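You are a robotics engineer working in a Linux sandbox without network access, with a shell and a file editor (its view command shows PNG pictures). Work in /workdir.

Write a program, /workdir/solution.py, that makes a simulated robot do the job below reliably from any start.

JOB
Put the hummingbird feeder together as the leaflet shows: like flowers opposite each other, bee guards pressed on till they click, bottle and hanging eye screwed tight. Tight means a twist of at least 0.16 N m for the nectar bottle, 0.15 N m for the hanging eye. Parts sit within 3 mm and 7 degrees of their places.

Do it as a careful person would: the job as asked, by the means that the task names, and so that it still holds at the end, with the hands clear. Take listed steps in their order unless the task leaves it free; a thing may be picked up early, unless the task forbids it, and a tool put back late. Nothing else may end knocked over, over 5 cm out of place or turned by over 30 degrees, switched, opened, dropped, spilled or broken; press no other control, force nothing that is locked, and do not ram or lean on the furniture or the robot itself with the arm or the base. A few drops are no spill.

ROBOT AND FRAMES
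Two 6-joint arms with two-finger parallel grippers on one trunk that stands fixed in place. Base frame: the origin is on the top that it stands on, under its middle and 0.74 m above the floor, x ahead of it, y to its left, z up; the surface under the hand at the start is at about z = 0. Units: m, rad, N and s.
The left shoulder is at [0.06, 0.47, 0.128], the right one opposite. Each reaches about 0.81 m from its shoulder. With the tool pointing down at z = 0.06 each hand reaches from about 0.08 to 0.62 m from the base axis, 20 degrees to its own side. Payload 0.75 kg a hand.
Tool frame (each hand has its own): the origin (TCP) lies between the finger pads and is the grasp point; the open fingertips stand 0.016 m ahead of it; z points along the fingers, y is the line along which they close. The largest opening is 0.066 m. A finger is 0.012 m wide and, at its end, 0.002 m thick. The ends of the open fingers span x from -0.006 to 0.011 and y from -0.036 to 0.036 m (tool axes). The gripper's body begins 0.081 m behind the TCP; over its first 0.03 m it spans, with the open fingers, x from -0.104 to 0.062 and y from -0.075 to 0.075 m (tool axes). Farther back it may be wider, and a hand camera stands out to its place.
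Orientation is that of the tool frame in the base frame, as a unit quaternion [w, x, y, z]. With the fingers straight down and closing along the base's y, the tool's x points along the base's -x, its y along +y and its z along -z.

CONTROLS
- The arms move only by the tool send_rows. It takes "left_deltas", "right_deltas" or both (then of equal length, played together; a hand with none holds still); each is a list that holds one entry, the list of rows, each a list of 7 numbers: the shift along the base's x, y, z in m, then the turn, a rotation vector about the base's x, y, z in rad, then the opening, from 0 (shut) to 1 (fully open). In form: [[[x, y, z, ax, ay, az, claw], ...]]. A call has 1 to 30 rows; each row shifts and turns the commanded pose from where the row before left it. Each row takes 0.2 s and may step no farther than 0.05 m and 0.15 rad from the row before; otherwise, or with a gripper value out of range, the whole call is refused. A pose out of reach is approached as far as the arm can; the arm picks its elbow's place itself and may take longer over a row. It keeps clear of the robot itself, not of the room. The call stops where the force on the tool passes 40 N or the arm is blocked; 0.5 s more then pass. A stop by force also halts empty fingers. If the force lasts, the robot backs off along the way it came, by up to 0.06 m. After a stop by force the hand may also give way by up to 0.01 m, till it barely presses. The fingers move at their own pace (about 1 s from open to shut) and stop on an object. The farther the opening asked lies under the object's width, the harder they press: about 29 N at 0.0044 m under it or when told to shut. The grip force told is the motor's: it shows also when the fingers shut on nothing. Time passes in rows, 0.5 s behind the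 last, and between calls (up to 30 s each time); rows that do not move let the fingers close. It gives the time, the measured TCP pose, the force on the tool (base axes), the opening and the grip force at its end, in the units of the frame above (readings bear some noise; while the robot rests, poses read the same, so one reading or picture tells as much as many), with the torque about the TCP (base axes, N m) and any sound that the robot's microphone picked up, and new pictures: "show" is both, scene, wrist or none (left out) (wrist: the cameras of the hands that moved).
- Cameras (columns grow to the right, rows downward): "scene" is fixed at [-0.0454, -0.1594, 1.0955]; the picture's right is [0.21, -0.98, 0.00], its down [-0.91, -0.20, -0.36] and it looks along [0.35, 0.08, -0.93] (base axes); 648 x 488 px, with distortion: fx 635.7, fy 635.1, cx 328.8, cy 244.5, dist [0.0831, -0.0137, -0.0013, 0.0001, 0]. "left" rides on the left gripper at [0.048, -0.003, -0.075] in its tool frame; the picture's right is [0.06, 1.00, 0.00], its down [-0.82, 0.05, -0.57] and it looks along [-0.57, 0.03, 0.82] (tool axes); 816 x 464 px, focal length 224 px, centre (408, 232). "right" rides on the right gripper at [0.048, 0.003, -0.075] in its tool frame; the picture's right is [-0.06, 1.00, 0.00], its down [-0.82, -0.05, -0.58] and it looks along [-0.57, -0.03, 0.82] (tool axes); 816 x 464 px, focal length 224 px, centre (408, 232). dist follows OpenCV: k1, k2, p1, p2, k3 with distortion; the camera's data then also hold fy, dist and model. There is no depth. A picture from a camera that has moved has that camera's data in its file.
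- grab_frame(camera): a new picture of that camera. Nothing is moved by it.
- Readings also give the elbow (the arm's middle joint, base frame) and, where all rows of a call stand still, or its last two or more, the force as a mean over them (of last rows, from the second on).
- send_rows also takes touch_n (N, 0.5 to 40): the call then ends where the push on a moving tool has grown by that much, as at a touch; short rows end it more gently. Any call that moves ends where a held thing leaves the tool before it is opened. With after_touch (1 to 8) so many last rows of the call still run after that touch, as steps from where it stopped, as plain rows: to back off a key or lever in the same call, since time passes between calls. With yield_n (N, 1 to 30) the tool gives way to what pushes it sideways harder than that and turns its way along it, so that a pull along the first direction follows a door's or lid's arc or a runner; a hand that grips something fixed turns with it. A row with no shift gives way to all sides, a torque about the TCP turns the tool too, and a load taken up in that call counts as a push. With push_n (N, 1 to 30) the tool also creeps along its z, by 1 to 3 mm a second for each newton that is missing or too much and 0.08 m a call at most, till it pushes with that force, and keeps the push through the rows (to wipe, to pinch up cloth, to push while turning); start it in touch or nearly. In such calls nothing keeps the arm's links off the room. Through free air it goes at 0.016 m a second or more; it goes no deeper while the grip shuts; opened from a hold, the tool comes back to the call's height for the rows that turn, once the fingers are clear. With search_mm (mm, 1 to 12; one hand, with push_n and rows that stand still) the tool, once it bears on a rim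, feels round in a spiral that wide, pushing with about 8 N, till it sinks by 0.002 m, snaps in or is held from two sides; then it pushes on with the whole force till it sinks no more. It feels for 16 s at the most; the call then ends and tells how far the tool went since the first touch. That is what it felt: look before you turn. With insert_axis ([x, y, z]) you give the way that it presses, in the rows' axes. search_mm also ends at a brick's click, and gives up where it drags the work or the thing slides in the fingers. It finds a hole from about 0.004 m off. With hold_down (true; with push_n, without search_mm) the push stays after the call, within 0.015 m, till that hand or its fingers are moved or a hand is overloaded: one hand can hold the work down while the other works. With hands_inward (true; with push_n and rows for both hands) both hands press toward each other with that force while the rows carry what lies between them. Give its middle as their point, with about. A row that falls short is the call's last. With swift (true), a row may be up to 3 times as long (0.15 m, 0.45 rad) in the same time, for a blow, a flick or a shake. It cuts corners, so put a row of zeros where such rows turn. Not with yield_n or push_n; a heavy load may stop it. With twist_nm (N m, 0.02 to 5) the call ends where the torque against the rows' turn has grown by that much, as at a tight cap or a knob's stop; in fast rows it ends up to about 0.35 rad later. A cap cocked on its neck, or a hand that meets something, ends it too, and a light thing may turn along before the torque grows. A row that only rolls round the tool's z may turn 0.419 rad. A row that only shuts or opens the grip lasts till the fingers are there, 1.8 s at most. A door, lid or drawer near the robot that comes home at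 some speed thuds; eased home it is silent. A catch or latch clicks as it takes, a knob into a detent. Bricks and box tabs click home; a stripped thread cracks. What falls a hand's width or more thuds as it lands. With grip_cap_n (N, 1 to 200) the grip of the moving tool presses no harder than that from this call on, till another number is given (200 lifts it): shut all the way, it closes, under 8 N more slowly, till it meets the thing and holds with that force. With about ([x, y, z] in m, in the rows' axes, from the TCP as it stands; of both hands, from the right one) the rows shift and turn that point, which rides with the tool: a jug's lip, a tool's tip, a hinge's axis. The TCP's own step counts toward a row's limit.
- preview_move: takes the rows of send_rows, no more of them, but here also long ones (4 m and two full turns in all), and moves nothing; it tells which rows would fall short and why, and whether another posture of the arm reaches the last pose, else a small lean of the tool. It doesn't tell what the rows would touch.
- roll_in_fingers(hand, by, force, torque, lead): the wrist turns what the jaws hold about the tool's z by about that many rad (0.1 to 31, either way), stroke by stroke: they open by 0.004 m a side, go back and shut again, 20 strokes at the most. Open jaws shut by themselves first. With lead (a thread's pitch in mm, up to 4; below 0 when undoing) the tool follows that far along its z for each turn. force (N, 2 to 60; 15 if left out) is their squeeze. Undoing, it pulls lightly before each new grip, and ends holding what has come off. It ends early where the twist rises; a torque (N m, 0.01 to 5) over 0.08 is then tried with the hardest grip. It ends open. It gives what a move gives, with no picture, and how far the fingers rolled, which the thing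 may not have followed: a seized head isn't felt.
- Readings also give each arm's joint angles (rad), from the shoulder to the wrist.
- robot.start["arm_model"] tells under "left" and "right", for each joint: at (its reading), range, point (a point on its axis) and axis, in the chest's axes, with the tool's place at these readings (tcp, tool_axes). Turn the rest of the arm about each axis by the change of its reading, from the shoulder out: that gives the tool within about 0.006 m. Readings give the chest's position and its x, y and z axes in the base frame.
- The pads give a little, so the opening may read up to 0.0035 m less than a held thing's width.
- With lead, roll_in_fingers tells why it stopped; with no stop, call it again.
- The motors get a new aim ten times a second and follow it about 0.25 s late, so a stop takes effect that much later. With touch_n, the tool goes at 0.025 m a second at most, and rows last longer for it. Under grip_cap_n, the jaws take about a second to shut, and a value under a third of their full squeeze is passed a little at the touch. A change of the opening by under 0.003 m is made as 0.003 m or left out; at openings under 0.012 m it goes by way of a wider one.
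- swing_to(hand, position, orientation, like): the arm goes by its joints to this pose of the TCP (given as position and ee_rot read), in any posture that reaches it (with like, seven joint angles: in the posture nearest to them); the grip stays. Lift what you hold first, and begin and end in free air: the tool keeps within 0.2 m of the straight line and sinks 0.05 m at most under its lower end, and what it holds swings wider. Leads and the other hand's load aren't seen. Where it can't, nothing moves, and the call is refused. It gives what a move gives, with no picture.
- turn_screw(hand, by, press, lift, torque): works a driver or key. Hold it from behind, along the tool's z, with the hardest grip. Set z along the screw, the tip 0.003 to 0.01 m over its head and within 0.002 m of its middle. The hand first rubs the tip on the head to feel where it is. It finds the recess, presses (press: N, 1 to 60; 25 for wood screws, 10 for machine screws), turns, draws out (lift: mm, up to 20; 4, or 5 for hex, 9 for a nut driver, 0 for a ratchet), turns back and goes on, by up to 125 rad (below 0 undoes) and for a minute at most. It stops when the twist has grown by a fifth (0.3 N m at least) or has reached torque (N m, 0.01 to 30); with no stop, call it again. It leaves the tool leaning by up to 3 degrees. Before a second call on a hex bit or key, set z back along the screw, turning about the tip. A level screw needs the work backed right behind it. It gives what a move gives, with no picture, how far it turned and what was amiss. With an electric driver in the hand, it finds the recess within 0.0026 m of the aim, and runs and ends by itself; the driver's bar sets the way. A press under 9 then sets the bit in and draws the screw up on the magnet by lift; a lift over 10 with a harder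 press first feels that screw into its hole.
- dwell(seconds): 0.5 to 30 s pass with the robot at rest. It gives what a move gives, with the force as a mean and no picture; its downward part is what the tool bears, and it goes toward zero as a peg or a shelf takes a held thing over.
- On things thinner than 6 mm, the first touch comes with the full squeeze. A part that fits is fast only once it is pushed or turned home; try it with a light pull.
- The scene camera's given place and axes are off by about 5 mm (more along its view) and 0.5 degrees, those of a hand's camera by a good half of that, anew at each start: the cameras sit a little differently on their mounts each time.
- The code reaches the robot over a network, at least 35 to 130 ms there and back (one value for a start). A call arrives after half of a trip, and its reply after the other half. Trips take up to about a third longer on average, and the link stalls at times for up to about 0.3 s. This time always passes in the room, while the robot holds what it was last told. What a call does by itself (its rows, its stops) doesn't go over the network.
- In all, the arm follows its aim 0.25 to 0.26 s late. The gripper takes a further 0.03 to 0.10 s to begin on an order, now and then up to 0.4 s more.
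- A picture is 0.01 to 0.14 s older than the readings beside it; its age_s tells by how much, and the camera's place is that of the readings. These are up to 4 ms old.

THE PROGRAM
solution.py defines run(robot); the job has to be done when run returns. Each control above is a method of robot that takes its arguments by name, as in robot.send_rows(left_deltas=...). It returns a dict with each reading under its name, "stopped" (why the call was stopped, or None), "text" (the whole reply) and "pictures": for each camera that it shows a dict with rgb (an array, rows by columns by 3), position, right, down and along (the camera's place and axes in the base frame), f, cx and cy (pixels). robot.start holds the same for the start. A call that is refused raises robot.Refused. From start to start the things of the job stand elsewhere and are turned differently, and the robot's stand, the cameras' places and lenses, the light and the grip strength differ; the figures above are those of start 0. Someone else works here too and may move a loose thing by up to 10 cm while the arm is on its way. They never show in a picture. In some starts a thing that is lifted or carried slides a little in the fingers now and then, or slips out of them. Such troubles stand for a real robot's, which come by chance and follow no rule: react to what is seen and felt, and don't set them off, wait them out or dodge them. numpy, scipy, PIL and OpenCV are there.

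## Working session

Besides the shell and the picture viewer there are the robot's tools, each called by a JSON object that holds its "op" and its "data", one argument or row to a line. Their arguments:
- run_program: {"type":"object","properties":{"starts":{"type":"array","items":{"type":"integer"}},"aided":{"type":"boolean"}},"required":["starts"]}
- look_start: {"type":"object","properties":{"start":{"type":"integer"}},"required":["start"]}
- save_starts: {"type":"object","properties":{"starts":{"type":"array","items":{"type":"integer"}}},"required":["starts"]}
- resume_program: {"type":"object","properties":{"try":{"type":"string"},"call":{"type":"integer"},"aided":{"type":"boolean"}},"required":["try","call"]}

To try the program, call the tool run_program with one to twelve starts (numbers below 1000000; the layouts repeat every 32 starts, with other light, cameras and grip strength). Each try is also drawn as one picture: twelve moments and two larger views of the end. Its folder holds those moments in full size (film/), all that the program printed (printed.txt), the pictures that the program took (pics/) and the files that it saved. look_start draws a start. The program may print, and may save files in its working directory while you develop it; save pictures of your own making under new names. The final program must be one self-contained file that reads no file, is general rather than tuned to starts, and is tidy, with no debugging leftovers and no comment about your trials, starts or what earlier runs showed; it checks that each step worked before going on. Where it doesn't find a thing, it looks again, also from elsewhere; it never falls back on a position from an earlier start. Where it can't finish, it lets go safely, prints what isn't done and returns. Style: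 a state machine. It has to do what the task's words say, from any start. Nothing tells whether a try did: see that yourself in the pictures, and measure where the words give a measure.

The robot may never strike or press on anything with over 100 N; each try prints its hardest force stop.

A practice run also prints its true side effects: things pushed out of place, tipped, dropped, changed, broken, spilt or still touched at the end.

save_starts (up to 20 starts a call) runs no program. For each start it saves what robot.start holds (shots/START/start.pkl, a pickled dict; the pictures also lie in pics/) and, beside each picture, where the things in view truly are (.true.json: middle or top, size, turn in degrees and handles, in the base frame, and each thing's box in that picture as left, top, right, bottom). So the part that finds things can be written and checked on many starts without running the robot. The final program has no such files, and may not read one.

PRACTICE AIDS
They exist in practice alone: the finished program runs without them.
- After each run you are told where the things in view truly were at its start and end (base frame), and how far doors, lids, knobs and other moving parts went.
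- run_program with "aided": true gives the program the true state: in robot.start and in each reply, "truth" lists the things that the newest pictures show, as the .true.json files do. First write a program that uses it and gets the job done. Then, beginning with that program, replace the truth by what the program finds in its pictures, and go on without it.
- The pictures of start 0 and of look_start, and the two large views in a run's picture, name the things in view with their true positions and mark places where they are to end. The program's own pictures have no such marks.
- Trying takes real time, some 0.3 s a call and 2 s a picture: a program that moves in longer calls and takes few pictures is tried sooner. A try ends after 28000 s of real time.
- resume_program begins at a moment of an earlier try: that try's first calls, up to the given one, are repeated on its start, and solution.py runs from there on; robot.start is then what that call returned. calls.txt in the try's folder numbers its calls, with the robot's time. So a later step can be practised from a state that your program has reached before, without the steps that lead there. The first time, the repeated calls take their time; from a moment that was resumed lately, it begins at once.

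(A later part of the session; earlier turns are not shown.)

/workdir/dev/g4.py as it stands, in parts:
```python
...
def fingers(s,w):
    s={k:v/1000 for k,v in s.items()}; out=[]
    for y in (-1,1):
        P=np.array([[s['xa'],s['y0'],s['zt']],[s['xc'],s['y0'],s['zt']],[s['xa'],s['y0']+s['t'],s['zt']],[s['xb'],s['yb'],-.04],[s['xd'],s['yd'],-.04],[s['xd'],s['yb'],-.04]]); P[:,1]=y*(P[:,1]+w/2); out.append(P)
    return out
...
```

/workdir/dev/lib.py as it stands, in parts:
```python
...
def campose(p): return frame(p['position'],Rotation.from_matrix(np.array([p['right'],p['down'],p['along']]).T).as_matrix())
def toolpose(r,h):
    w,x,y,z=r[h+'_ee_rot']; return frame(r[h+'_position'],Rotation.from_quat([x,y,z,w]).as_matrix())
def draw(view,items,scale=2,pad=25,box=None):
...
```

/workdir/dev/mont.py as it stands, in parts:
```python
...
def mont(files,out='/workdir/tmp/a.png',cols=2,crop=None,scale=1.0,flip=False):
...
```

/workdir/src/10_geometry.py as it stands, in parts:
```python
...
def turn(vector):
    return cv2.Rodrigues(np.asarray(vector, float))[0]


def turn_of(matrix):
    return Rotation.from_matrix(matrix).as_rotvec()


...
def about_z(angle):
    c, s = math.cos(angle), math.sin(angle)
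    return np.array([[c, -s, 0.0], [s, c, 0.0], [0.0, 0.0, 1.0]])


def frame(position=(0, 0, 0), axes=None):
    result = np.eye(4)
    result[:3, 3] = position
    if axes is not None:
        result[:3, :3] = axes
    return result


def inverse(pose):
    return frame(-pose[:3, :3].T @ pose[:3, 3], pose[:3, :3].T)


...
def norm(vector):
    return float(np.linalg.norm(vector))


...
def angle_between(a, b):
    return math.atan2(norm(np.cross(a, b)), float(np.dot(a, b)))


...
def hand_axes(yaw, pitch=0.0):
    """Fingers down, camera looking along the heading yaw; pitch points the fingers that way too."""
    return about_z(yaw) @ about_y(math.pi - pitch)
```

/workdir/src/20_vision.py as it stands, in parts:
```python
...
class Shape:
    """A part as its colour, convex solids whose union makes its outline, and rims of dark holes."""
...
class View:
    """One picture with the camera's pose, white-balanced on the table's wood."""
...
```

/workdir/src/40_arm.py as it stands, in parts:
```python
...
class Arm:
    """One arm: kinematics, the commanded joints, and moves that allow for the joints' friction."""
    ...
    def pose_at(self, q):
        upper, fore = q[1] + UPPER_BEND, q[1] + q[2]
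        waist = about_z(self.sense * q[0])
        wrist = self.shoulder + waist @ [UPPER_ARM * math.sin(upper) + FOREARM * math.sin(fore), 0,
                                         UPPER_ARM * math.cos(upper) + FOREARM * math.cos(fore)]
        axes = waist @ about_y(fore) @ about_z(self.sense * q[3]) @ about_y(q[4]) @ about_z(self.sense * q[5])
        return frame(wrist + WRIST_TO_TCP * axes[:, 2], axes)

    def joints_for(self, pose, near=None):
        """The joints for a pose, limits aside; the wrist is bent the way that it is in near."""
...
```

View /workdir/start0/pics/000_scene.png

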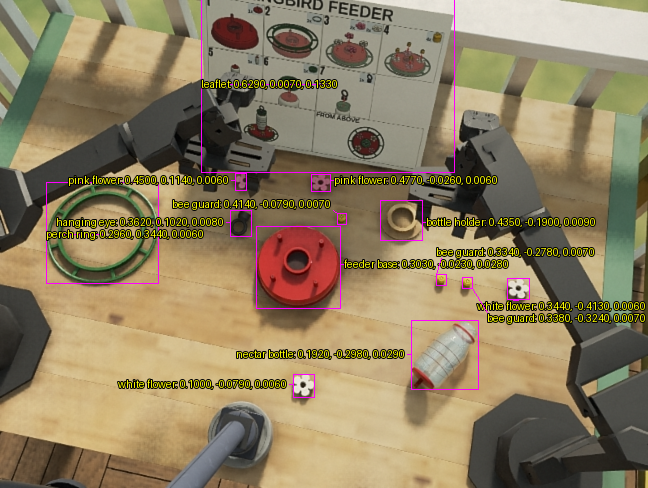

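```bash
cd /workdir; cat dev/lib.py dev/mont.py dev/g1.py dev/g3.py dev/g4.py dev/e3.py
```

```text
import glob,pickle,json,sys
sys.path.insert(0,'/workdir/dev')
from mont import mont
for _f in sorted(glob.glob('/workdir/src/[0-8]*.py')): exec(compile(open(_f).read(),_f,'exec'))
np.set_printoptions(precision=4, suppress=True, linewidth=200)
from scipy.optimize import least_squares
def campose(p): return frame(p['position'],Rotation.from_matrix(np.array([p['right'],p['down'],p['along']]).T).as_matrix())
def toolpose(r,h):
    w,x,y,z=r[h+'_ee_rot']; return frame(r[h+'_position'],Rotation.from_quat([x,y,z,w]).as_matrix())
def draw(view,items,scale=2,pad=25,box=None):
    im=cv2.resize(np.clip(view.rgb,0,255).astype(np.uint8)[:,:,::-1],None,fx=scale,fy=scale,interpolation=cv2.INTER_CUBIC); U=[]
    for shape,pose in items:
        P,n,r=view.contour(shape,pose); u=view.project(carry(pose,P)); U.append(u)
        for w in u: cv2.circle(im,tuple(np.round((w+.5)*scale*8-4).astype(int)),5,(255,255,0),-1,cv2.LINE_AA,3)
    U=np.vstack(U)
    if box is None:
        if not len(U): return im[:50,:50]
        box=np.r_[np.maximum(U.min(0)-pad,0),U.max(0)+pad]
    b=(np.array(box)*scale).astype(int); return im[b[1]:b[3],b[0]:b[2]]
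def sq(im,n=380):
    s=n/max(im.shape[:2]); return cv2.resize(im,None,fx=s,fy=s,interpolation=cv2.INTER_AREA if s<1 else cv2.INTER_CUBIC)
def refine_shape(make,s0,free,views,poses,doubt,reaches=(4,3,2,2),sig=3.0):
    """views with poses; optimise shape params (mm). Correspondences by nearest model vertex pairs."""
    s=dict(s0)
    for reach in reaches:
        sh=make(s); H=np.zeros((len(free),)*2); g=np.zeros(len(free))
        for i,v in enumerate(views):
            f=fit(v,sh,poses[i],doubt,(reach,2)); poses[i]=f.pose
            if not f.good(0.4): continue
            P,n,r=v.contour(sh,f.pose); u=v.project(carry(f.pose,P)); o,ok=v.edges(sh.colour,u,n,r,reach)
            P,n,u,o=P[ok],n[ok],u[ok],o[ok]
            allv=np.vstack(list(sh.solids)+list(sh.holes)); k=np.argmin(((P[:,None]-allv[None])**2).sum(-1),1)
            J=[]
            for nm in free:
                s2=make(dict(s,**{nm:s[nm]+0.01})); d=(np.vstack(list(s2.solids)+list(s2.holes))-allv)[k]
                J.append(np.sum((v.project(carry(f.pose,P+d))-u)*n,1)/0.01)
            mv=[np.broadcast_to(a,P.shape) for a in np.eye(3)]+[np.cross(a,P) for a in np.eye(3)]
            Jp=np.stack([np.sum((v.project(carry(f.pose,P+1e-5*m))-u)*n,1)/1e-5 for m in mv],1); J=np.stack(J,1)
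            w=1/(1+(o/(reach/2))**2)**2
            A=np.linalg.inv(Jp.T@(Jp*w[:,None])+np.diag(1/np.square(doubt))); Bm=J.T@(Jp*w[:,None])
            H+=J.T@(J*w[:,None])-Bm@A@Bm.T; g+=J.T@(w*o)-Bm@A@(Jp.T@(w*o))
        d=np.linalg.solve(H+np.eye(len(free))/sig**2,g+np.array([s0[n]-s[n] for n in free])/sig**2)
        for nm,x in zip(free,d): s[nm]+=x
    sd=np.sqrt(np.diag(np.linalg.inv(H+np.eye(len(free))/sig**2)))
    print({n:'%.2f+-%.2f'%(s[n],e) for n,e in zip(free,sd)})
    return s
import cv2,numpy as np,sys
def mont(files,out='/workdir/tmp/a.png',cols=2,crop=None,scale=1.0,flip=False):
    ims=[]
    for f in files:
        im=cv2.imread(f) if isinstance(f,str) else f
        if crop: im=im[crop[1]:crop[3],crop[0]:crop[2]]
        if flip: im=im[::-1,::-1]
        im=cv2.resize(im,None,fx=scale,fy=scale,interpolation=cv2.INTER_CUBIC if scale>1 else cv2.INTER_AREA).copy()
        if isinstance(f,str): cv2.putText(im,f.split('/')[-1][:-4],(4,16),0,0.55,(255,255,0),1)
        ims.append(im)
    H=max(i.shape[0] for i in ims); W=max(i.shape[1] for i in ims)
    ims=[np.pad(i,((0,H-i.shape[0]),(0,W-i.shape[1]),(0,0))) for i in ims]
    while len(ims)%cols: ims.append(np.zeros_like(ims[0]))
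    cv2.imwrite(out,np.vstack([np.hstack(ims[i:i+cols]) for i in range(0,len(ims),cols)]))
from lib import *
def make(s):
    s={k:v/1000 for k,v in s.items()}
    C=[(s['rs']*math.cos(a),s['rs']*math.sin(a)) for a in np.radians([45,135,225,315])]
    return Shape('red',[lathe([(.076,s['f0']),(.076,s['f1'])],count=72),lathe([(s['rb'],s['f1']),(s['rb'],s['hb']),(s['rt'],s['ht'])],count=72),lathe([(s['rco'],s['ht']),(s['rco'],s['hc'])])]+[lathe([(s['sr'],s['ht']),(s['sr'],.054),(s['sr']-.001,.055)],c,16) for c in C],
      [circle(s['rci'],s['hc'])]+[circle(s['dot'],.055,c,12) for c in C])
s0=dict(f0=6,f1=10,rb=71.5,hb=28,rt=69,ht=34,rco=24,hc=47,rci=19.5,rs=53,sr=4,dot=1.8)
if __name__=='__main__':
  views=[];poses=[];meta=[]
  for st in (4,7,27):
    for e in pickle.load(open(f'../runs/006_start{st}/rec.pkl','rb')):
        p=e['r']['pictures'][e['h']]; v=View(p,campose(p)); o=[o for o in e['r']['truth'] if o['name']=='feeder base'][0]
        v.hide([np.array([[.008,y*.032,.017],[-.008,y*.032,.017],[.016,y*.035,-.03],[-.03,y*.03,-.06],[.025,y*.09,-.05],[-.03,y*.09,-.06]]) for y in (-1,1)],toolpose(e['r'],e['h']),5)
        T=frame([*o['centre'][:2],0],about_z(np.radians(o['yaw'])))
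        f=fit(v,make(s0),T,[.02,.02,.02,.05,.05,.03],(25,16,10,6,4,3,2))
        views.append(v); poses.append(f.pose); meta.append((st,e,T,f.agreement))
  print(np.round([m[3] for m in meta],2))
  s=refine_shape(make,s0,list(s0),views,poses,[.02,.02,.02,.1,.1,.1],(4,3,3,2,2,2))
  F=[fit(v,make(s),p,[.02,.02,.02,.1,.1,.1],(3,2,2)) for v,p in zip(views,poses)]
  print(np.round([f.agreement for f in F],2))
  pickle.dump([(m[0],m[1]['h'],m[1]['r'][m[1]['h']+'_joint angles'],toolpose(m[1]['r'],m[1]['h']),v.camera,m[2],f.pose,f.agreement,f.spread) for m,v,f in zip(meta,views,F)],open('../tmp/basefits.pkl','wb'))
  mont([sq(draw(views[i],[(make(s),F[i].pose)])) for i in (1,3,7,19,21,37,45,53,67,71,85,91)],cols=4)
from lib import *
class L: reply=pickle.load(open('../shots/0/start.pkl','rb'))
A={h:Arm(L,h) for h in ('left','right')}
D=pickle.load(open('../tmp/basefits2.pkl','rb'))
def grav(a,q):
    # gravity torque per joint for unit masses at hand centre / forearm
    out=[]
    def pts(q):
        P=a.pose_at(q); w=P[:3,3]-.2*P[:3,2]; e=a.shoulder[2]+UPPER_ARM*math.cos(q[1]+UPPER_BEND)
        return np.array([carry(P,[-.015,0,-.12])[2],(w[2]+e)/2])
    for j in range(6):
        d=np.zeros(6); d[j]=1e-5; out.append(-(pts(q+d)-pts(q))/1e-5)
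    return np.array(out)@[1,.7]
for st in (4,7,27):
  for h in A:
    a=A[h]; d=[x for x in D if x[0]==st and x[1]==h]; Q=[a.joints_for(x[3]) for x in d]; G=[grav(a,q) for q in Q]
    def res(v,mode):
        r=[]
        for x,q,g in zip(d,Q,G):
            dq=v[:6]*(mode>0)+(v[15:21]*g if mode>1 else 0)+(v[21:27]*np.tanh(g/.003) if mode>2 else 0)
            cam=a.pose_at(q+dq)@frame(v[6:9],turn(v[9:12]))@inverse(x[3])@x[4]
            E=inverse(x[5]@frame([v[12],v[13],0],about_z(v[14])))@cam@inverse(x[4])@x[6]
            r.append(np.r_[carry(E,[0,0,.04])-[0,0,.04],turn_of(E[:3,:3])*.1])
        return np.array(r)*1000
    for mode in (0,1,2,3):
        sg=np.r_[[.05]*6,[.003]*3,[.005]*3,.0005,.0005,.01,[.3]*6,[.03]*6]
        v=least_squares(lambda v:np.r_[res(v,mode).ravel(),v/sg*.7],np.zeros(27),x_scale=sg).x if mode else np.zeros(27)
        r=res(v,mode); print(st,h,mode,'rms mm',np.sqrt((r[:,:3]**2).mean(0)).round(1),'deg',(np.sqrt((r[:,3:]**2).mean(0))*.573).round(1),end=' ')
        if mode: print('dq',(v[:6]*1000).round(0),'cam',(v[6:9]*1000).round(1),(v[16:21]*1000).round(0) if mode>1 else '',(v[22:27]*1000).round(0) if mode>2 else '')
        else: print()
from lib import *
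def fingers(s,w):
    s={k:v/1000 for k,v in s.items()}; out=[]
    for y in (-1,1):
        P=np.array([[s['xa'],s['y0'],s['zt']],[s['xc'],s['y0'],s['zt']],[s['xa'],s['y0']+s['t'],s['zt']],[s['xb'],s['yb'],-.04],[s['xd'],s['yd'],-.04],[s['xd'],s['yb'],-.04]]); P[:,1]=y*(P[:,1]+w/2); out.append(P)
    return out
s0=dict(xa=6,xc=-6,y0=0,zt=16,t=2,xb=22,yb=22,xd=-25,yd=0)
if __name__=='__main__':
  items=[]
  for st in range(32):
    d=pickle.load(open(f'../shots/{st}/start.pkl','rb'))
    for h in ('left','right'): items.append([(d,h)])
  items.append([(e['r'],'left') for e in pickle.load(open('../runs/005_start0/rec.pkl','rb')) if e['tag']=='op'][:4])
  V=[]
  for g,it in enumerate(items):
    for d,h in it:
        p=d['pictures'][h]; v=View(p,campose(p)); v.camera=inverse(toolpose(d,h))@v.camera; v.hidden[215:,:300]=1; v.hidden[225:,520:]=1; v.hidden[300:]=1; V.append((g,v,d[h+'_gripper_width']))
  s=dict(s0); T=np.zeros((len(items),3)); names=list(s0)
  for reach in (14,10,6,4,3,2,2):
    rows=[];rhs=[];ws=[]
    for g,v,w in V:
        sh=Shape('dark',fingers(s,w)); pose=frame(T[g]/1000); P,n,r=v.contour(sh,pose); u=v.project(carry(pose,P)); o,ok=v.edges('dark',u,n,r,reach); P,n,u,o=P[ok],n[ok],u[ok],o[ok]
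        J=np.zeros((len(P),len(names)+3*len(items))); Vv=np.vstack(sh.solids)
        # barycentric along nearest hull edge
        pairs=[(a,b) for k in (0,6) for a in range(k,k+6) for b in range(a+1,k+6)]; a=Vv[[p[0] for p in pairs]]; dd=Vv[[p[1] for p in pairs]]-a
        t=np.clip(((P[:,None]-a)*dd).sum(-1)/(dd**2).sum(-1),0,1); k=np.argmin(((a+t[...,None]*dd-P[:,None])**2).sum(-1),1); t=t[np.arange(len(P)),k][:,None]; pr=np.array(pairs)[k]
        for j,nm in enumerate(names):
            d=np.vstack(fingers(dict(s,**{nm:s[nm]+.01}),w))-Vv; J[:,j]=np.sum((v.project(carry(pose,P+d[pr[:,0]]*(1-t)+d[pr[:,1]]*t))-u)*n,1)/.01
        for j in range(3): J[:,len(names)+3*g+j]=np.sum((v.project(carry(pose,P+np.eye(3)[j]*1e-5))-u)*n,1)/.01
        rows.append(J); rhs.append(o); ws.append((1 if g<64 else 4)/(1+(o/(reach/2))**2)**2)
    J=np.vstack(rows); o=np.concatenate(rhs); w=np.concatenate(ws)*.5
    pw=np.r_[np.full(len(names),1/100),np.full(T.size,1/9)]; x0=np.r_[[s0[k]-s[k] for k in names],-T.ravel()]
    d=np.linalg.solve(J.T@(J*w[:,None])+np.diag(pw),J.T@(w*o)+pw*x0)
    for j,k in enumerate(names): s[k]+=d[j]
    T+=d[len(names):].reshape(-1,3)
  print({k:round(float(v),2) for k,v in s.items()},np.median(abs(o)),T.std(0))
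  for st in (0,4,7,27): print(st,-T[2*st],-T[2*st+1])
  print(-T[64])
  mont([draw(v,[(Shape('dark',fingers(s,w)),frame(T[g]/1000))],2,box=(200,150,620,320)) for g,v,w in (V[1],V[19],V[57],V[65])])

import pickle
np.set_printoptions(precision=4, suppress=True, linewidth=200)
def run(robot):
    link=Link(robot); A={s:Arm(link,s) for s in ('left','right')}; rec=[]
    T=lambda n:[o for o in robot.start['truth'] if o['name']==n]
    def shot(a,tag):
        r=link.call('grab_frame',camera=a.side)
        rec.append(dict(tag=tag,h=a.side,r=dict(link.reply),aim=a.aim.copy()))
    def at(a,P,tag,within=0.0007):
        if a.ease(P)<0.02: print('skip',tag); return
        a.travel(P); n=link.reply['t']; e0=norm(a.pose[:3,3]-P[:3,3]); a.settle(P,within); 
        print(tag,round(e0*1000,1),round(norm(a.pose[:3,3]-P[:3,3])*1000,1),round(link.reply['t']-n,1),end='; '); shot(a,tag)
    park=lambda a:frame([0.25,-a.sense*0.42,0.25],hand_axes(0))
    for a in A.values(): a.travel(park(a))
    B=np.array(T('feeder base')[0]['centre']); B[2]=0
    rng=np.random.default_rng(1)
    for a in A.values():
        az=heading(B-a.shoulder); n=0
        a.travel(frame(B*0.6+a.shoulder*[.4,.4,0]+[0,0,.2],hand_axes(az)))
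        while n<16:
            yaw=az+rng.uniform(-2.8,2.8); lean=rng.uniform(-1,1,2)*(0.6 if n%2 else 0.0); R=turn([*lean,0])@hand_axes(yaw)
            p=B+[0,0,0.04]-R[:,2]*rng.uniform(0.08,0.14)+about_z(yaw)@[rng.uniform(0,0.06),rng.uniform(-.04,.04),0]
            P=frame(p,R)
            if p[2]<0.115 or a.ease(P)<0.05 or carry(P,[[-.11,y,-.12] for y in(-.07,.07)])[:,0].max()>0.52 or carry(P,[[-.11,y,z] for y in(-.07,.07) for z in (-.1,-.2)])[:,0].min()<0.07: continue
            a.travel(shifted(a.pose,[0,0,0.03]) if a.ease(shifted(a.pose,[0,0,0.03]))>0 else a.pose,P)
            at(a,P,'base'); n+=1
        print(a.lead*1000)
        a.travel(shifted(a.pose,[0,0,0.03]) if a.ease(shifted(a.pose,[0,0,0.03]))>0 else a.pose,park(a))
    pickle.dump(rec,open('rec.pkl','wb'))
```

```bash
cd /workdir; cat shots/0/pics/000_scene.true.json | head -c 3500; echo; python3 -c "
import pickle
s=pickle.load(open('shots/0/start.pkl','rb'))
print(s.keys()); print(s['arm_model']['right']); print({k:v for k,v in s['pictures']['right'].items() if k!='rgb'})"
```

```text
{"time_s": 0.0, "things": [{"name": "feeder base", "centre": [0.303, -0.023, 0.028], "size": [0.152, 0.152, 0.055], "yaw": 95.0, "tilt": 0, "foot_top_z": [0.0, 0.055], "box": [256, 226, 340, 308]}, {"name": "perch ring", "centre": [0.296, 0.344, 0.006], "size": [0.2, 0.2, 0.012], "yaw": -104.0, "tilt": 0, "foot_top_z": [0.0, 0.012], "box": [46, 182, 158, 283]}, {"name": "white flower", "centre": [0.1, -0.079, 0.006], "size": [0.035, 0.036, 0.012], "yaw": -7.0, "tilt": 0, "foot_top_z": [0.0, 0.012], "box": [293, 374, 314, 397]}, {"name": "pink flower", "centre": [0.45, 0.114, 0.006], "size": [0.035, 0.036, 0.012], "yaw": -123.0, "tilt": 0, "foot_top_z": [0.0, 0.012], "box": [235, 173, 246, 190]}, {"name": "white flower",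 "centre": [0.344, -0.413, 0.006], "size": [0.035, 0.036, 0.012], "yaw": 137.0, "tilt": 0, "foot_top_z": [0.0, 0.012], "box": [507, 278, 529, 299]}, {"name": "pink flower", "centre": [0.477, -0.026, 0.006], "size": [0.035, 0.036, 0.012], "yaw": 4.0, "tilt": 0, "foot_top_z": [0.0, 0.012], "box": [311, 174, 330, 191]}, {"name": "ant moat", "centre": [0.531, -0.397, 0.009], "size": [0.056, 0.056, 0.017], "yaw": -66.0, "tilt": 0, "foot_top_z": [0.0, 0.017]}, {"name": "bee guard", "centre": [0.414, -0.079, 0.007], "size": [0.016, 0.016, 0.014], "yaw": 69.0, "tilt": 0, "foot_top_z": [0.0, 0.015], "box": [337, 213, 346, 224]}, {"name": "bee guard", "centre": [0.495, -0.284, 0.007], "size": [0.016, 0.016, 0.014], "yaw": 37.0, "tilt": 0, "foot_top_z": [0.0, 0.015]}, {"name": "bee guard", "centre": [0.334, -0.278, 0.007], "size": [0.016, 0.016, 0.014], "yaw": 136.0, "tilt": 0, "foot_top_z": [0.0, 0.015], "box": [436, 274, 446, 285]}, {"name": "bee guard", "centre": [0.338, -0.324, 0.007], "size": [0.016, 0.016, 0.014], "yaw": -41.0, "tilt": 0, "foot_top_z": [0.0, 0.015], "box": [462, 277, 472, 288]}, {"name": "nectar bottle", "centre": [0.192, -0.298, 0.029], "size": [0.058, 0.058, 0.141], "yaw": 150.0, "tilt": 91, "foot_top_z": [-0.001, 0.059], "box": [411, 320, 478, 389]}, {"name": "hanging eye", "centre": [0.362, 0.102, 0.008], "size": [0.036, 0.023, 0.048], "yaw": -105.0, "tilt": 104, "foot_top_z": [-0.009, 0.025], "box": [230, 210, 251, 236]}, {"name": "bottle holder", "centre": [0.435, -0.19, 0.009], "size": [0.08, 0.08, 0.017], "yaw": -90.0, "tilt": 0, "foot_top_z": [0.0, 0.017], "box": [380, 200, 422, 240]}, {"name": "leaflet", "centre": [0.629, 0.007, 0.133], "size": [0.42, 0.193, 0.265], "yaw": -89.0, "tilt": 0, "foot_top_z": [0.0, 0.265], "box": [201, -3, 454, 172]}]}
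dict_keys(['stopped', 'text', 't', 'left_position', 'left_ee_rot', 'left_wrist_force', 'left_ft_torque', 'left_gripper_width', 'left_grip_force', 'left_joint angles', 'left_elbow', 'right_position', 'right_ee_rot', 'right_wrist_force', 'right_ft_torque', 'right_gripper_width', 'right_grip_force', 'right_joint angles', 'right_elbow', 'chest position', 'chest axes', 'pictures', 'arm_model'])
{'at': [0.67213, -0.02339, 0.0, 1.52786, -0.00035, 1.64724, 0.67056], 'range': [[-3.05433, 3.05433], [-1.81514, 1.22173], [0.0, 0.0], [0.03491, 3.10669], [-3.05433, 3.05433], [-1.8326, 2.19911], [-3.05433, 3.05433]], 'point': [[0.06, -0.47, -0.048], [0.06, -0.47, 0.0], [0.06, -0.47, 0.0], [0.1011, -0.4373, 0.3013], [0.2572, -0.313, 0.3146], [0.3353, -0.2509, 0.3213], [0.3345, -0.2516, 0.2165]], 'axis': [[0.0, 0.0, 1.0], [-0.6227, 0.7825, 0.0], [0.0, 0.0, 0.0], [-0.6227, 0.7825, 0.0], [0.7807, 0.6213, 0.0664], [-0.6227, 0.7825, -0.0004], [-0.0076, -0.0065, -1.0]], 'slides': [False, False, False, False, False, False, False], 'tcp': [0.3339, -0.2522, 0.1215], 'tool_axes': [[-1.0, -0.0008, 0.0068], [-0.0009, 1.0, -0.0065], [-0.0068, -0.0065, -1.0]]}
{'position': array([ 0.2865, -0.2492,  0.3258]), 'right': array([ 0.0578,  0.9983, -0.0063]), 'down': array([ 0.8207, -0.0439,  0.5697]), 'along': array([ 0.5685, -0.0381, -0.8218]), 'f': 223.7, 'cx': 408.0, 'cy': 232.0, 'age_s': 0.045}
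```

```bash
cd /workdir/dev; cat > g5.py <<'EOF'
from lib import *
import json
for st in range(0,32,3):
    d=pickle.load(open(f'../shots/{st}/start.pkl','rb')); t=json.load(open(f'../shots/{st}/pics/000_scene.true.json'))['things']
    b=[o for o in t if o['name']=='feeder base'][0]
    print(st,b['foot_top_z'],np.round(d['chest position'],4),np.round(d['chest axes'][0],4),np.round(d['left_position'],2),np.round(d['right_position'],2),d['pictures']['left']['f'],d['pictures']['right']['f'], (inverse(toolpose(d,'right'))@campose(d['pictures']['right']))[:3,3].round(4), turn_of((inverse(toolpose(d,'right'))@campose(d['pictures']['right']))[:3,:3]).round(3))
class L: reply=pickle.load(open('../shots/0/start.pkl','rb'))
A={h:Arm(L,h) for h in ('left','right')}
D=pickle.load(open('../tmp/basefits2.pkl','rb'))
rng=np.random.default_rng(0)
def cal(a,d):
    Q=[a.joints_for(x[3]) for x in d]
    W=[np.linalg.cholesky(np.linalg.inv(x[8]+np.diag([.0003**2]*3+[.003**2]*3))).T for x in d]
    def res(v):
        r=[]
        for x,q,w in zip(d,Q,W):
            cam=a.pose_at(q+v[:6])@frame(v[6:9],turn(v[9:12]))@inverse(x[3])@x[4]
            E=inverse(x[5]@frame([v[12],v[13],0],about_z(v[14])))@cam@inverse(x[4])@x[6]
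            r.append(w@np.r_[E[:3,3],turn_of(E[:3,:3])])
        return np.concatenate(r)
    sg=np.r_[[.04]*6,[.003]*3,[.005]*3,.0003,.0003,.01]
    s=least_squares(lambda v:np.r_[res(v),v/sg],np.zeros(15),x_scale=sg); return s.x,np.sqrt(np.mean(res(s.x)**2))
for st in (4,7,27):
  for h in A:
    a=A[h]; d=[x for x in D if x[0]==st and x[1]==h]; full,r=cal(a,d); print(st,h,'rms',round(r,2),(full[:12]*1000).round(1))
    Q=np.array([a.joints_for(x[3]) for x in d])
    test=[a.joints_for(frame([a.shoulder[0]+r*math.cos(t),a.shoulder[1]+r*math.sin(t),.01],hand_axes(t+y))) for r in (.2,.35,.5) for t in (.5*a.sense,) for y in (-1,0,1)]
    for n in (4,6,8):
        sel=[0]
        while len(sel)<n: sel.append(int(np.argmax(np.min(np.linalg.norm((Q[:,None]-Q[sel])*[1,2,2,1.5,1.5,.5],axis=2),axis=1))))
        v,r=cal(a,[d[i] for i in sel])
        e=np.array([[(a.pose_at(q+v[:6])[2,3]-a.pose_at(q+full[:6])[2,3])*1000,np.degrees(angle_between(a.pose_at(q+v[:6])[:3,2],a.pose_at(q+full[:6])[:3,2]))] for q in test])
        print('   ',n,'z err max %.1f tilt %.2f'%tuple(abs(e).max(0)),((v-full)[:12]*1000).round(1))
EOF
python3 g5.py
```

```text
0 [0.0, 0.055] [-0.0001  0.0002  0.1277] [1.     0.0004 0.    ] [0.34 0.08 0.22] [ 0.33 -0.25  0.25] 223.7 223.7 [ 0.0479  0.0026 -0.0762] [-0.468 -0.497  1.575]
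3 [0.0, 0.055] [0.     0.0001 0.1281] [1.     0.0004 0.    ] [0.4  0.47 0.2 ] [ 0.31 -0.41  0.32] 223.7 223.7 [ 0.0482  0.0017 -0.0761] [-0.468 -0.498  1.575]
6 [0.0, 0.055] [-0.     0.     0.128] [1.     0.0004 0.    ] [0.4  0.47 0.28] [ 0.31 -0.34  0.29] 223.7 223.7 [ 0.0474  0.0036 -0.0764] [-0.468 -0.498  1.573]
9 [0.0, 0.055] [-0.0001  0.      0.1282] [1.     0.0004 0.    ] [0.4  0.47 0.2 ] [ 0.27 -0.37  0.33] 223.7 223.7 [ 0.0482  0.0033 -0.0761] [-0.468 -0.5    1.574]
12 [0.0, 0.055] [0.0002 0.0002 0.1278] [1.     0.0004 0.    ] [ 0.29 -0.    0.22] [ 0.27 -0.23  0.32] 223.7 223.7 [ 0.0481  0.0022 -0.0762] [-0.468 -0.499  1.575]
15 [0.0, 0.055] [-0.0001  0.0001  0.1283] [1. 0. 0.] [0.32 0.14 0.22] [ 0.32 -0.14  0.22] 223.7 223.7 [ 0.047   0.0036 -0.0763] [-0.47  -0.496  1.575]
18 [0.0, 0.055] [-0.     -0.0001  0.1279] [1. 0. 0.] [0.29 0.02 0.22] [ 0.31 -0.28  0.33] 223.7 223.7 [ 0.047   0.0028 -0.0762] [-0.468 -0.5    1.576]
21 [0.0, 0.055] [-0.     -0.      0.1281] [1.     0.0004 0.    ] [ 0.29 -0.    0.22] [ 0.31 -0.28  0.28] 223.7 223.7 [ 0.0477  0.0038 -0.0755] [-0.469 -0.497  1.574]
24 [0.0, 0.055] [-0.     0.     0.128] [1. 0. 0.] [0.34 0.09 0.22] [ 0.37 -0.2   0.22] 223.7 223.7 [ 0.0483  0.0024 -0.0762] [-0.467 -0.497  1.574]
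27 [0.0, 0.055] [ 0.0001 -0.      0.1281] [1. 0. 0.] [0.4  0.47 0.26] [ 0.34 -0.45  0.26] 223.7 223.7 [ 0.0485  0.0027 -0.0762] [-0.467 -0.497  1.574]
30 [0.0, 0.055] [0.     0.     0.1281] [1.     0.0004 0.    ] [0.34 0.09 0.22] [ 0.32 -0.15  0.22] 223.7 223.7 [ 0.0471  0.0023 -0.0759] [-0.469 -0.498  1.575]
4 left rms 0.96 [ 20.9   8.4  -4.6 -53.9 -10.4  49.2  -0.4   1.    0.5  -0.5   0.2  -0.8]
    4 z err max 0.8 tilt 0.15 [ 0.8  3.7 -3.7 -1.2  2.5 -2.2 -0.5  0.1 -0.5 -0.1  0.2  0. ]
    6 z err max 1.0 tilt 0.12 [ 0.2  3.6 -3.  -0.3  1.4 -4.6 -0.5  0.3 -0.5  1.5  2.   0.1]
    8 z err max 0.3 tilt 0.04 [-0.3  1.  -0.7  0.6  0.1 -0.8 -0.2  0.  -0.1 -0.   0.6  0. ]
4 right rms 1.27 [ 13.2  14.5  -4.6 -50.8   8.1 -12.5   1.4   1.4   0.8  -7.    5.5  -0.2]
    4 z err max 0.9 tilt 0.25 [ 0.  -4.1  4.2  0.1 -4.4 -3.6 -0.1 -0.1  0.9 -0.4 -0.8 -0.1]
    6 z err max 0.2 tilt 0.07 [-0.1 -0.   0.7  0.1 -1.9 -0.7 -0.5  0.1  0.3  1.1  1.8 -0. ]
    8 z err max 0.1 tilt 0.07 [-0.3 -0.2  0.5  0.5 -1.5 -1.3 -0.3  0.2  0.2  0.9  0.9 -0. ]
7 left rms 1.32 [ -1.1   7.5   0.5 -15.1   4.5 -13.3   2.6   0.3  -1.4   2.1   7.    0.2]
    4 z err max 1.3 tilt 0.24 [ 1.   3.8 -2.1 -2.5  1.8 -1.2 -0.3 -0.6 -1.  -3.6  0.   0. ]
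    6 z err max 0.8 tilt 0.17 [-1.   2.  -0.8  1.6  1.3  6.2 -0.2 -0.6 -0.6 -5.5 -1.7 -0.1]
    8 z err max 0.2 tilt 0.04 [-0.8 -0.5  0.2  0.8  0.2 -3.7  0.2 -0.1  0.1  0.5 -0.9  0.1]
7 right rms 0.99 [  5.8   1.6   5.3 -14.5 -14.4 -31.7   0.5  -1.2  -4.4  12.   -0.2  -0.5]
    4 z err max 1.2 tilt 0.20 [ 0.6  3.6 -2.2 -1.   2.   0.4  0.8  0.3 -0.7  0.7 -4.8  0. ]
    6 z err max 0.7 tilt 0.11 [ 0.1  2.4 -1.8 -0.3  1.3  0.1  0.5  0.1 -0.2 -0.2 -2.3  0. ]
    8 z err max 0.1 tilt 0.03 [-0.  -0.  -0.2  0.2 -0.3  0.1  0.2 -0.   0.2  0.7 -2.2  0. ]
27 left rms 1.13 [ -5.3  -1.8   5.3   4.8   7.3 -11.9  -2.4  -0.8   3.1  -2.2   6.6   0.2]
    4 z err max 0.1 tilt 0.09 [-0.4 -0.9  1.3  1.4 -1.2 -1.6  0.3  0.3  0.1  3.  -1.2  0. ]
    6 z err max 0.2 tilt 0.04 [-0.1  0.6 -0.5  0.7  0.2  0.7  0.2  0.2 -0.2  0.8 -0.8 -0. ]
    8 z err max 0.1 tilt 0.04 [-0.3 -0.5  0.6  0.7 -0.6  1.7  0.2 -0.   0.1 -0.9 -2.  -0. ]
27 right rms 1.07 [ -5.8  -0.2   6.7  18.8 -14.7  13.9  -2.6   0.8   5.8   1.3   3.8   0.2]
    4 z err max 0.9 tilt 0.23 [ 1.3 -4.   3.9 -3.1 -2.7 -0.1  0.5  0.2  0.2  1.6 -6.1 -0. ]
    6 z err max 0.6 tilt 0.11 [ 0.9 -2.4  2.2 -1.5 -1.2  4.   0.3 -0.1  0.2 -0.4 -3.1  0.1]
    8 z err max 0.1 tilt 0.06 [ 0.7 -0.7  0.8 -1.2 -0.3  3.1  0.2 -0.1 -0.  -0.3 -2.7  0. ]
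```

```bash
cd /workdir/dev; cat > t.py <<'EOF'
from lib import *
from g4 import fingers
s=dict(xa=8.38,xc=-1.5,y0=-.13,zt=15.17,t=1.68,xb=19.12,yb=27,xd=-21.42,yd=5.4)
E=[e for e in pickle.load(open('../runs/005_start0/rec.pkl','rb')) if e['tag']=='op']
ims=[]
for e in E[:6]:
    d=e['r'];h=e['h'];p=d['pictures'][h]; v=View(p,campose(p)); v.camera=inverse(toolpose(d,h))@v.camera
    im=draw(v,[(Shape('dark',fingers(s,d[h+'_gripper_width'])),np.eye(4))],1,box=(0,0,816,464)); cv2.putText(im,str(d[h+'_gripper_width']),(10,20),0,.6,(255,255,0)); ims.append(im)
mont(ims,cols=2)
EOF
python3 t.py
```

```text
(no output)
```

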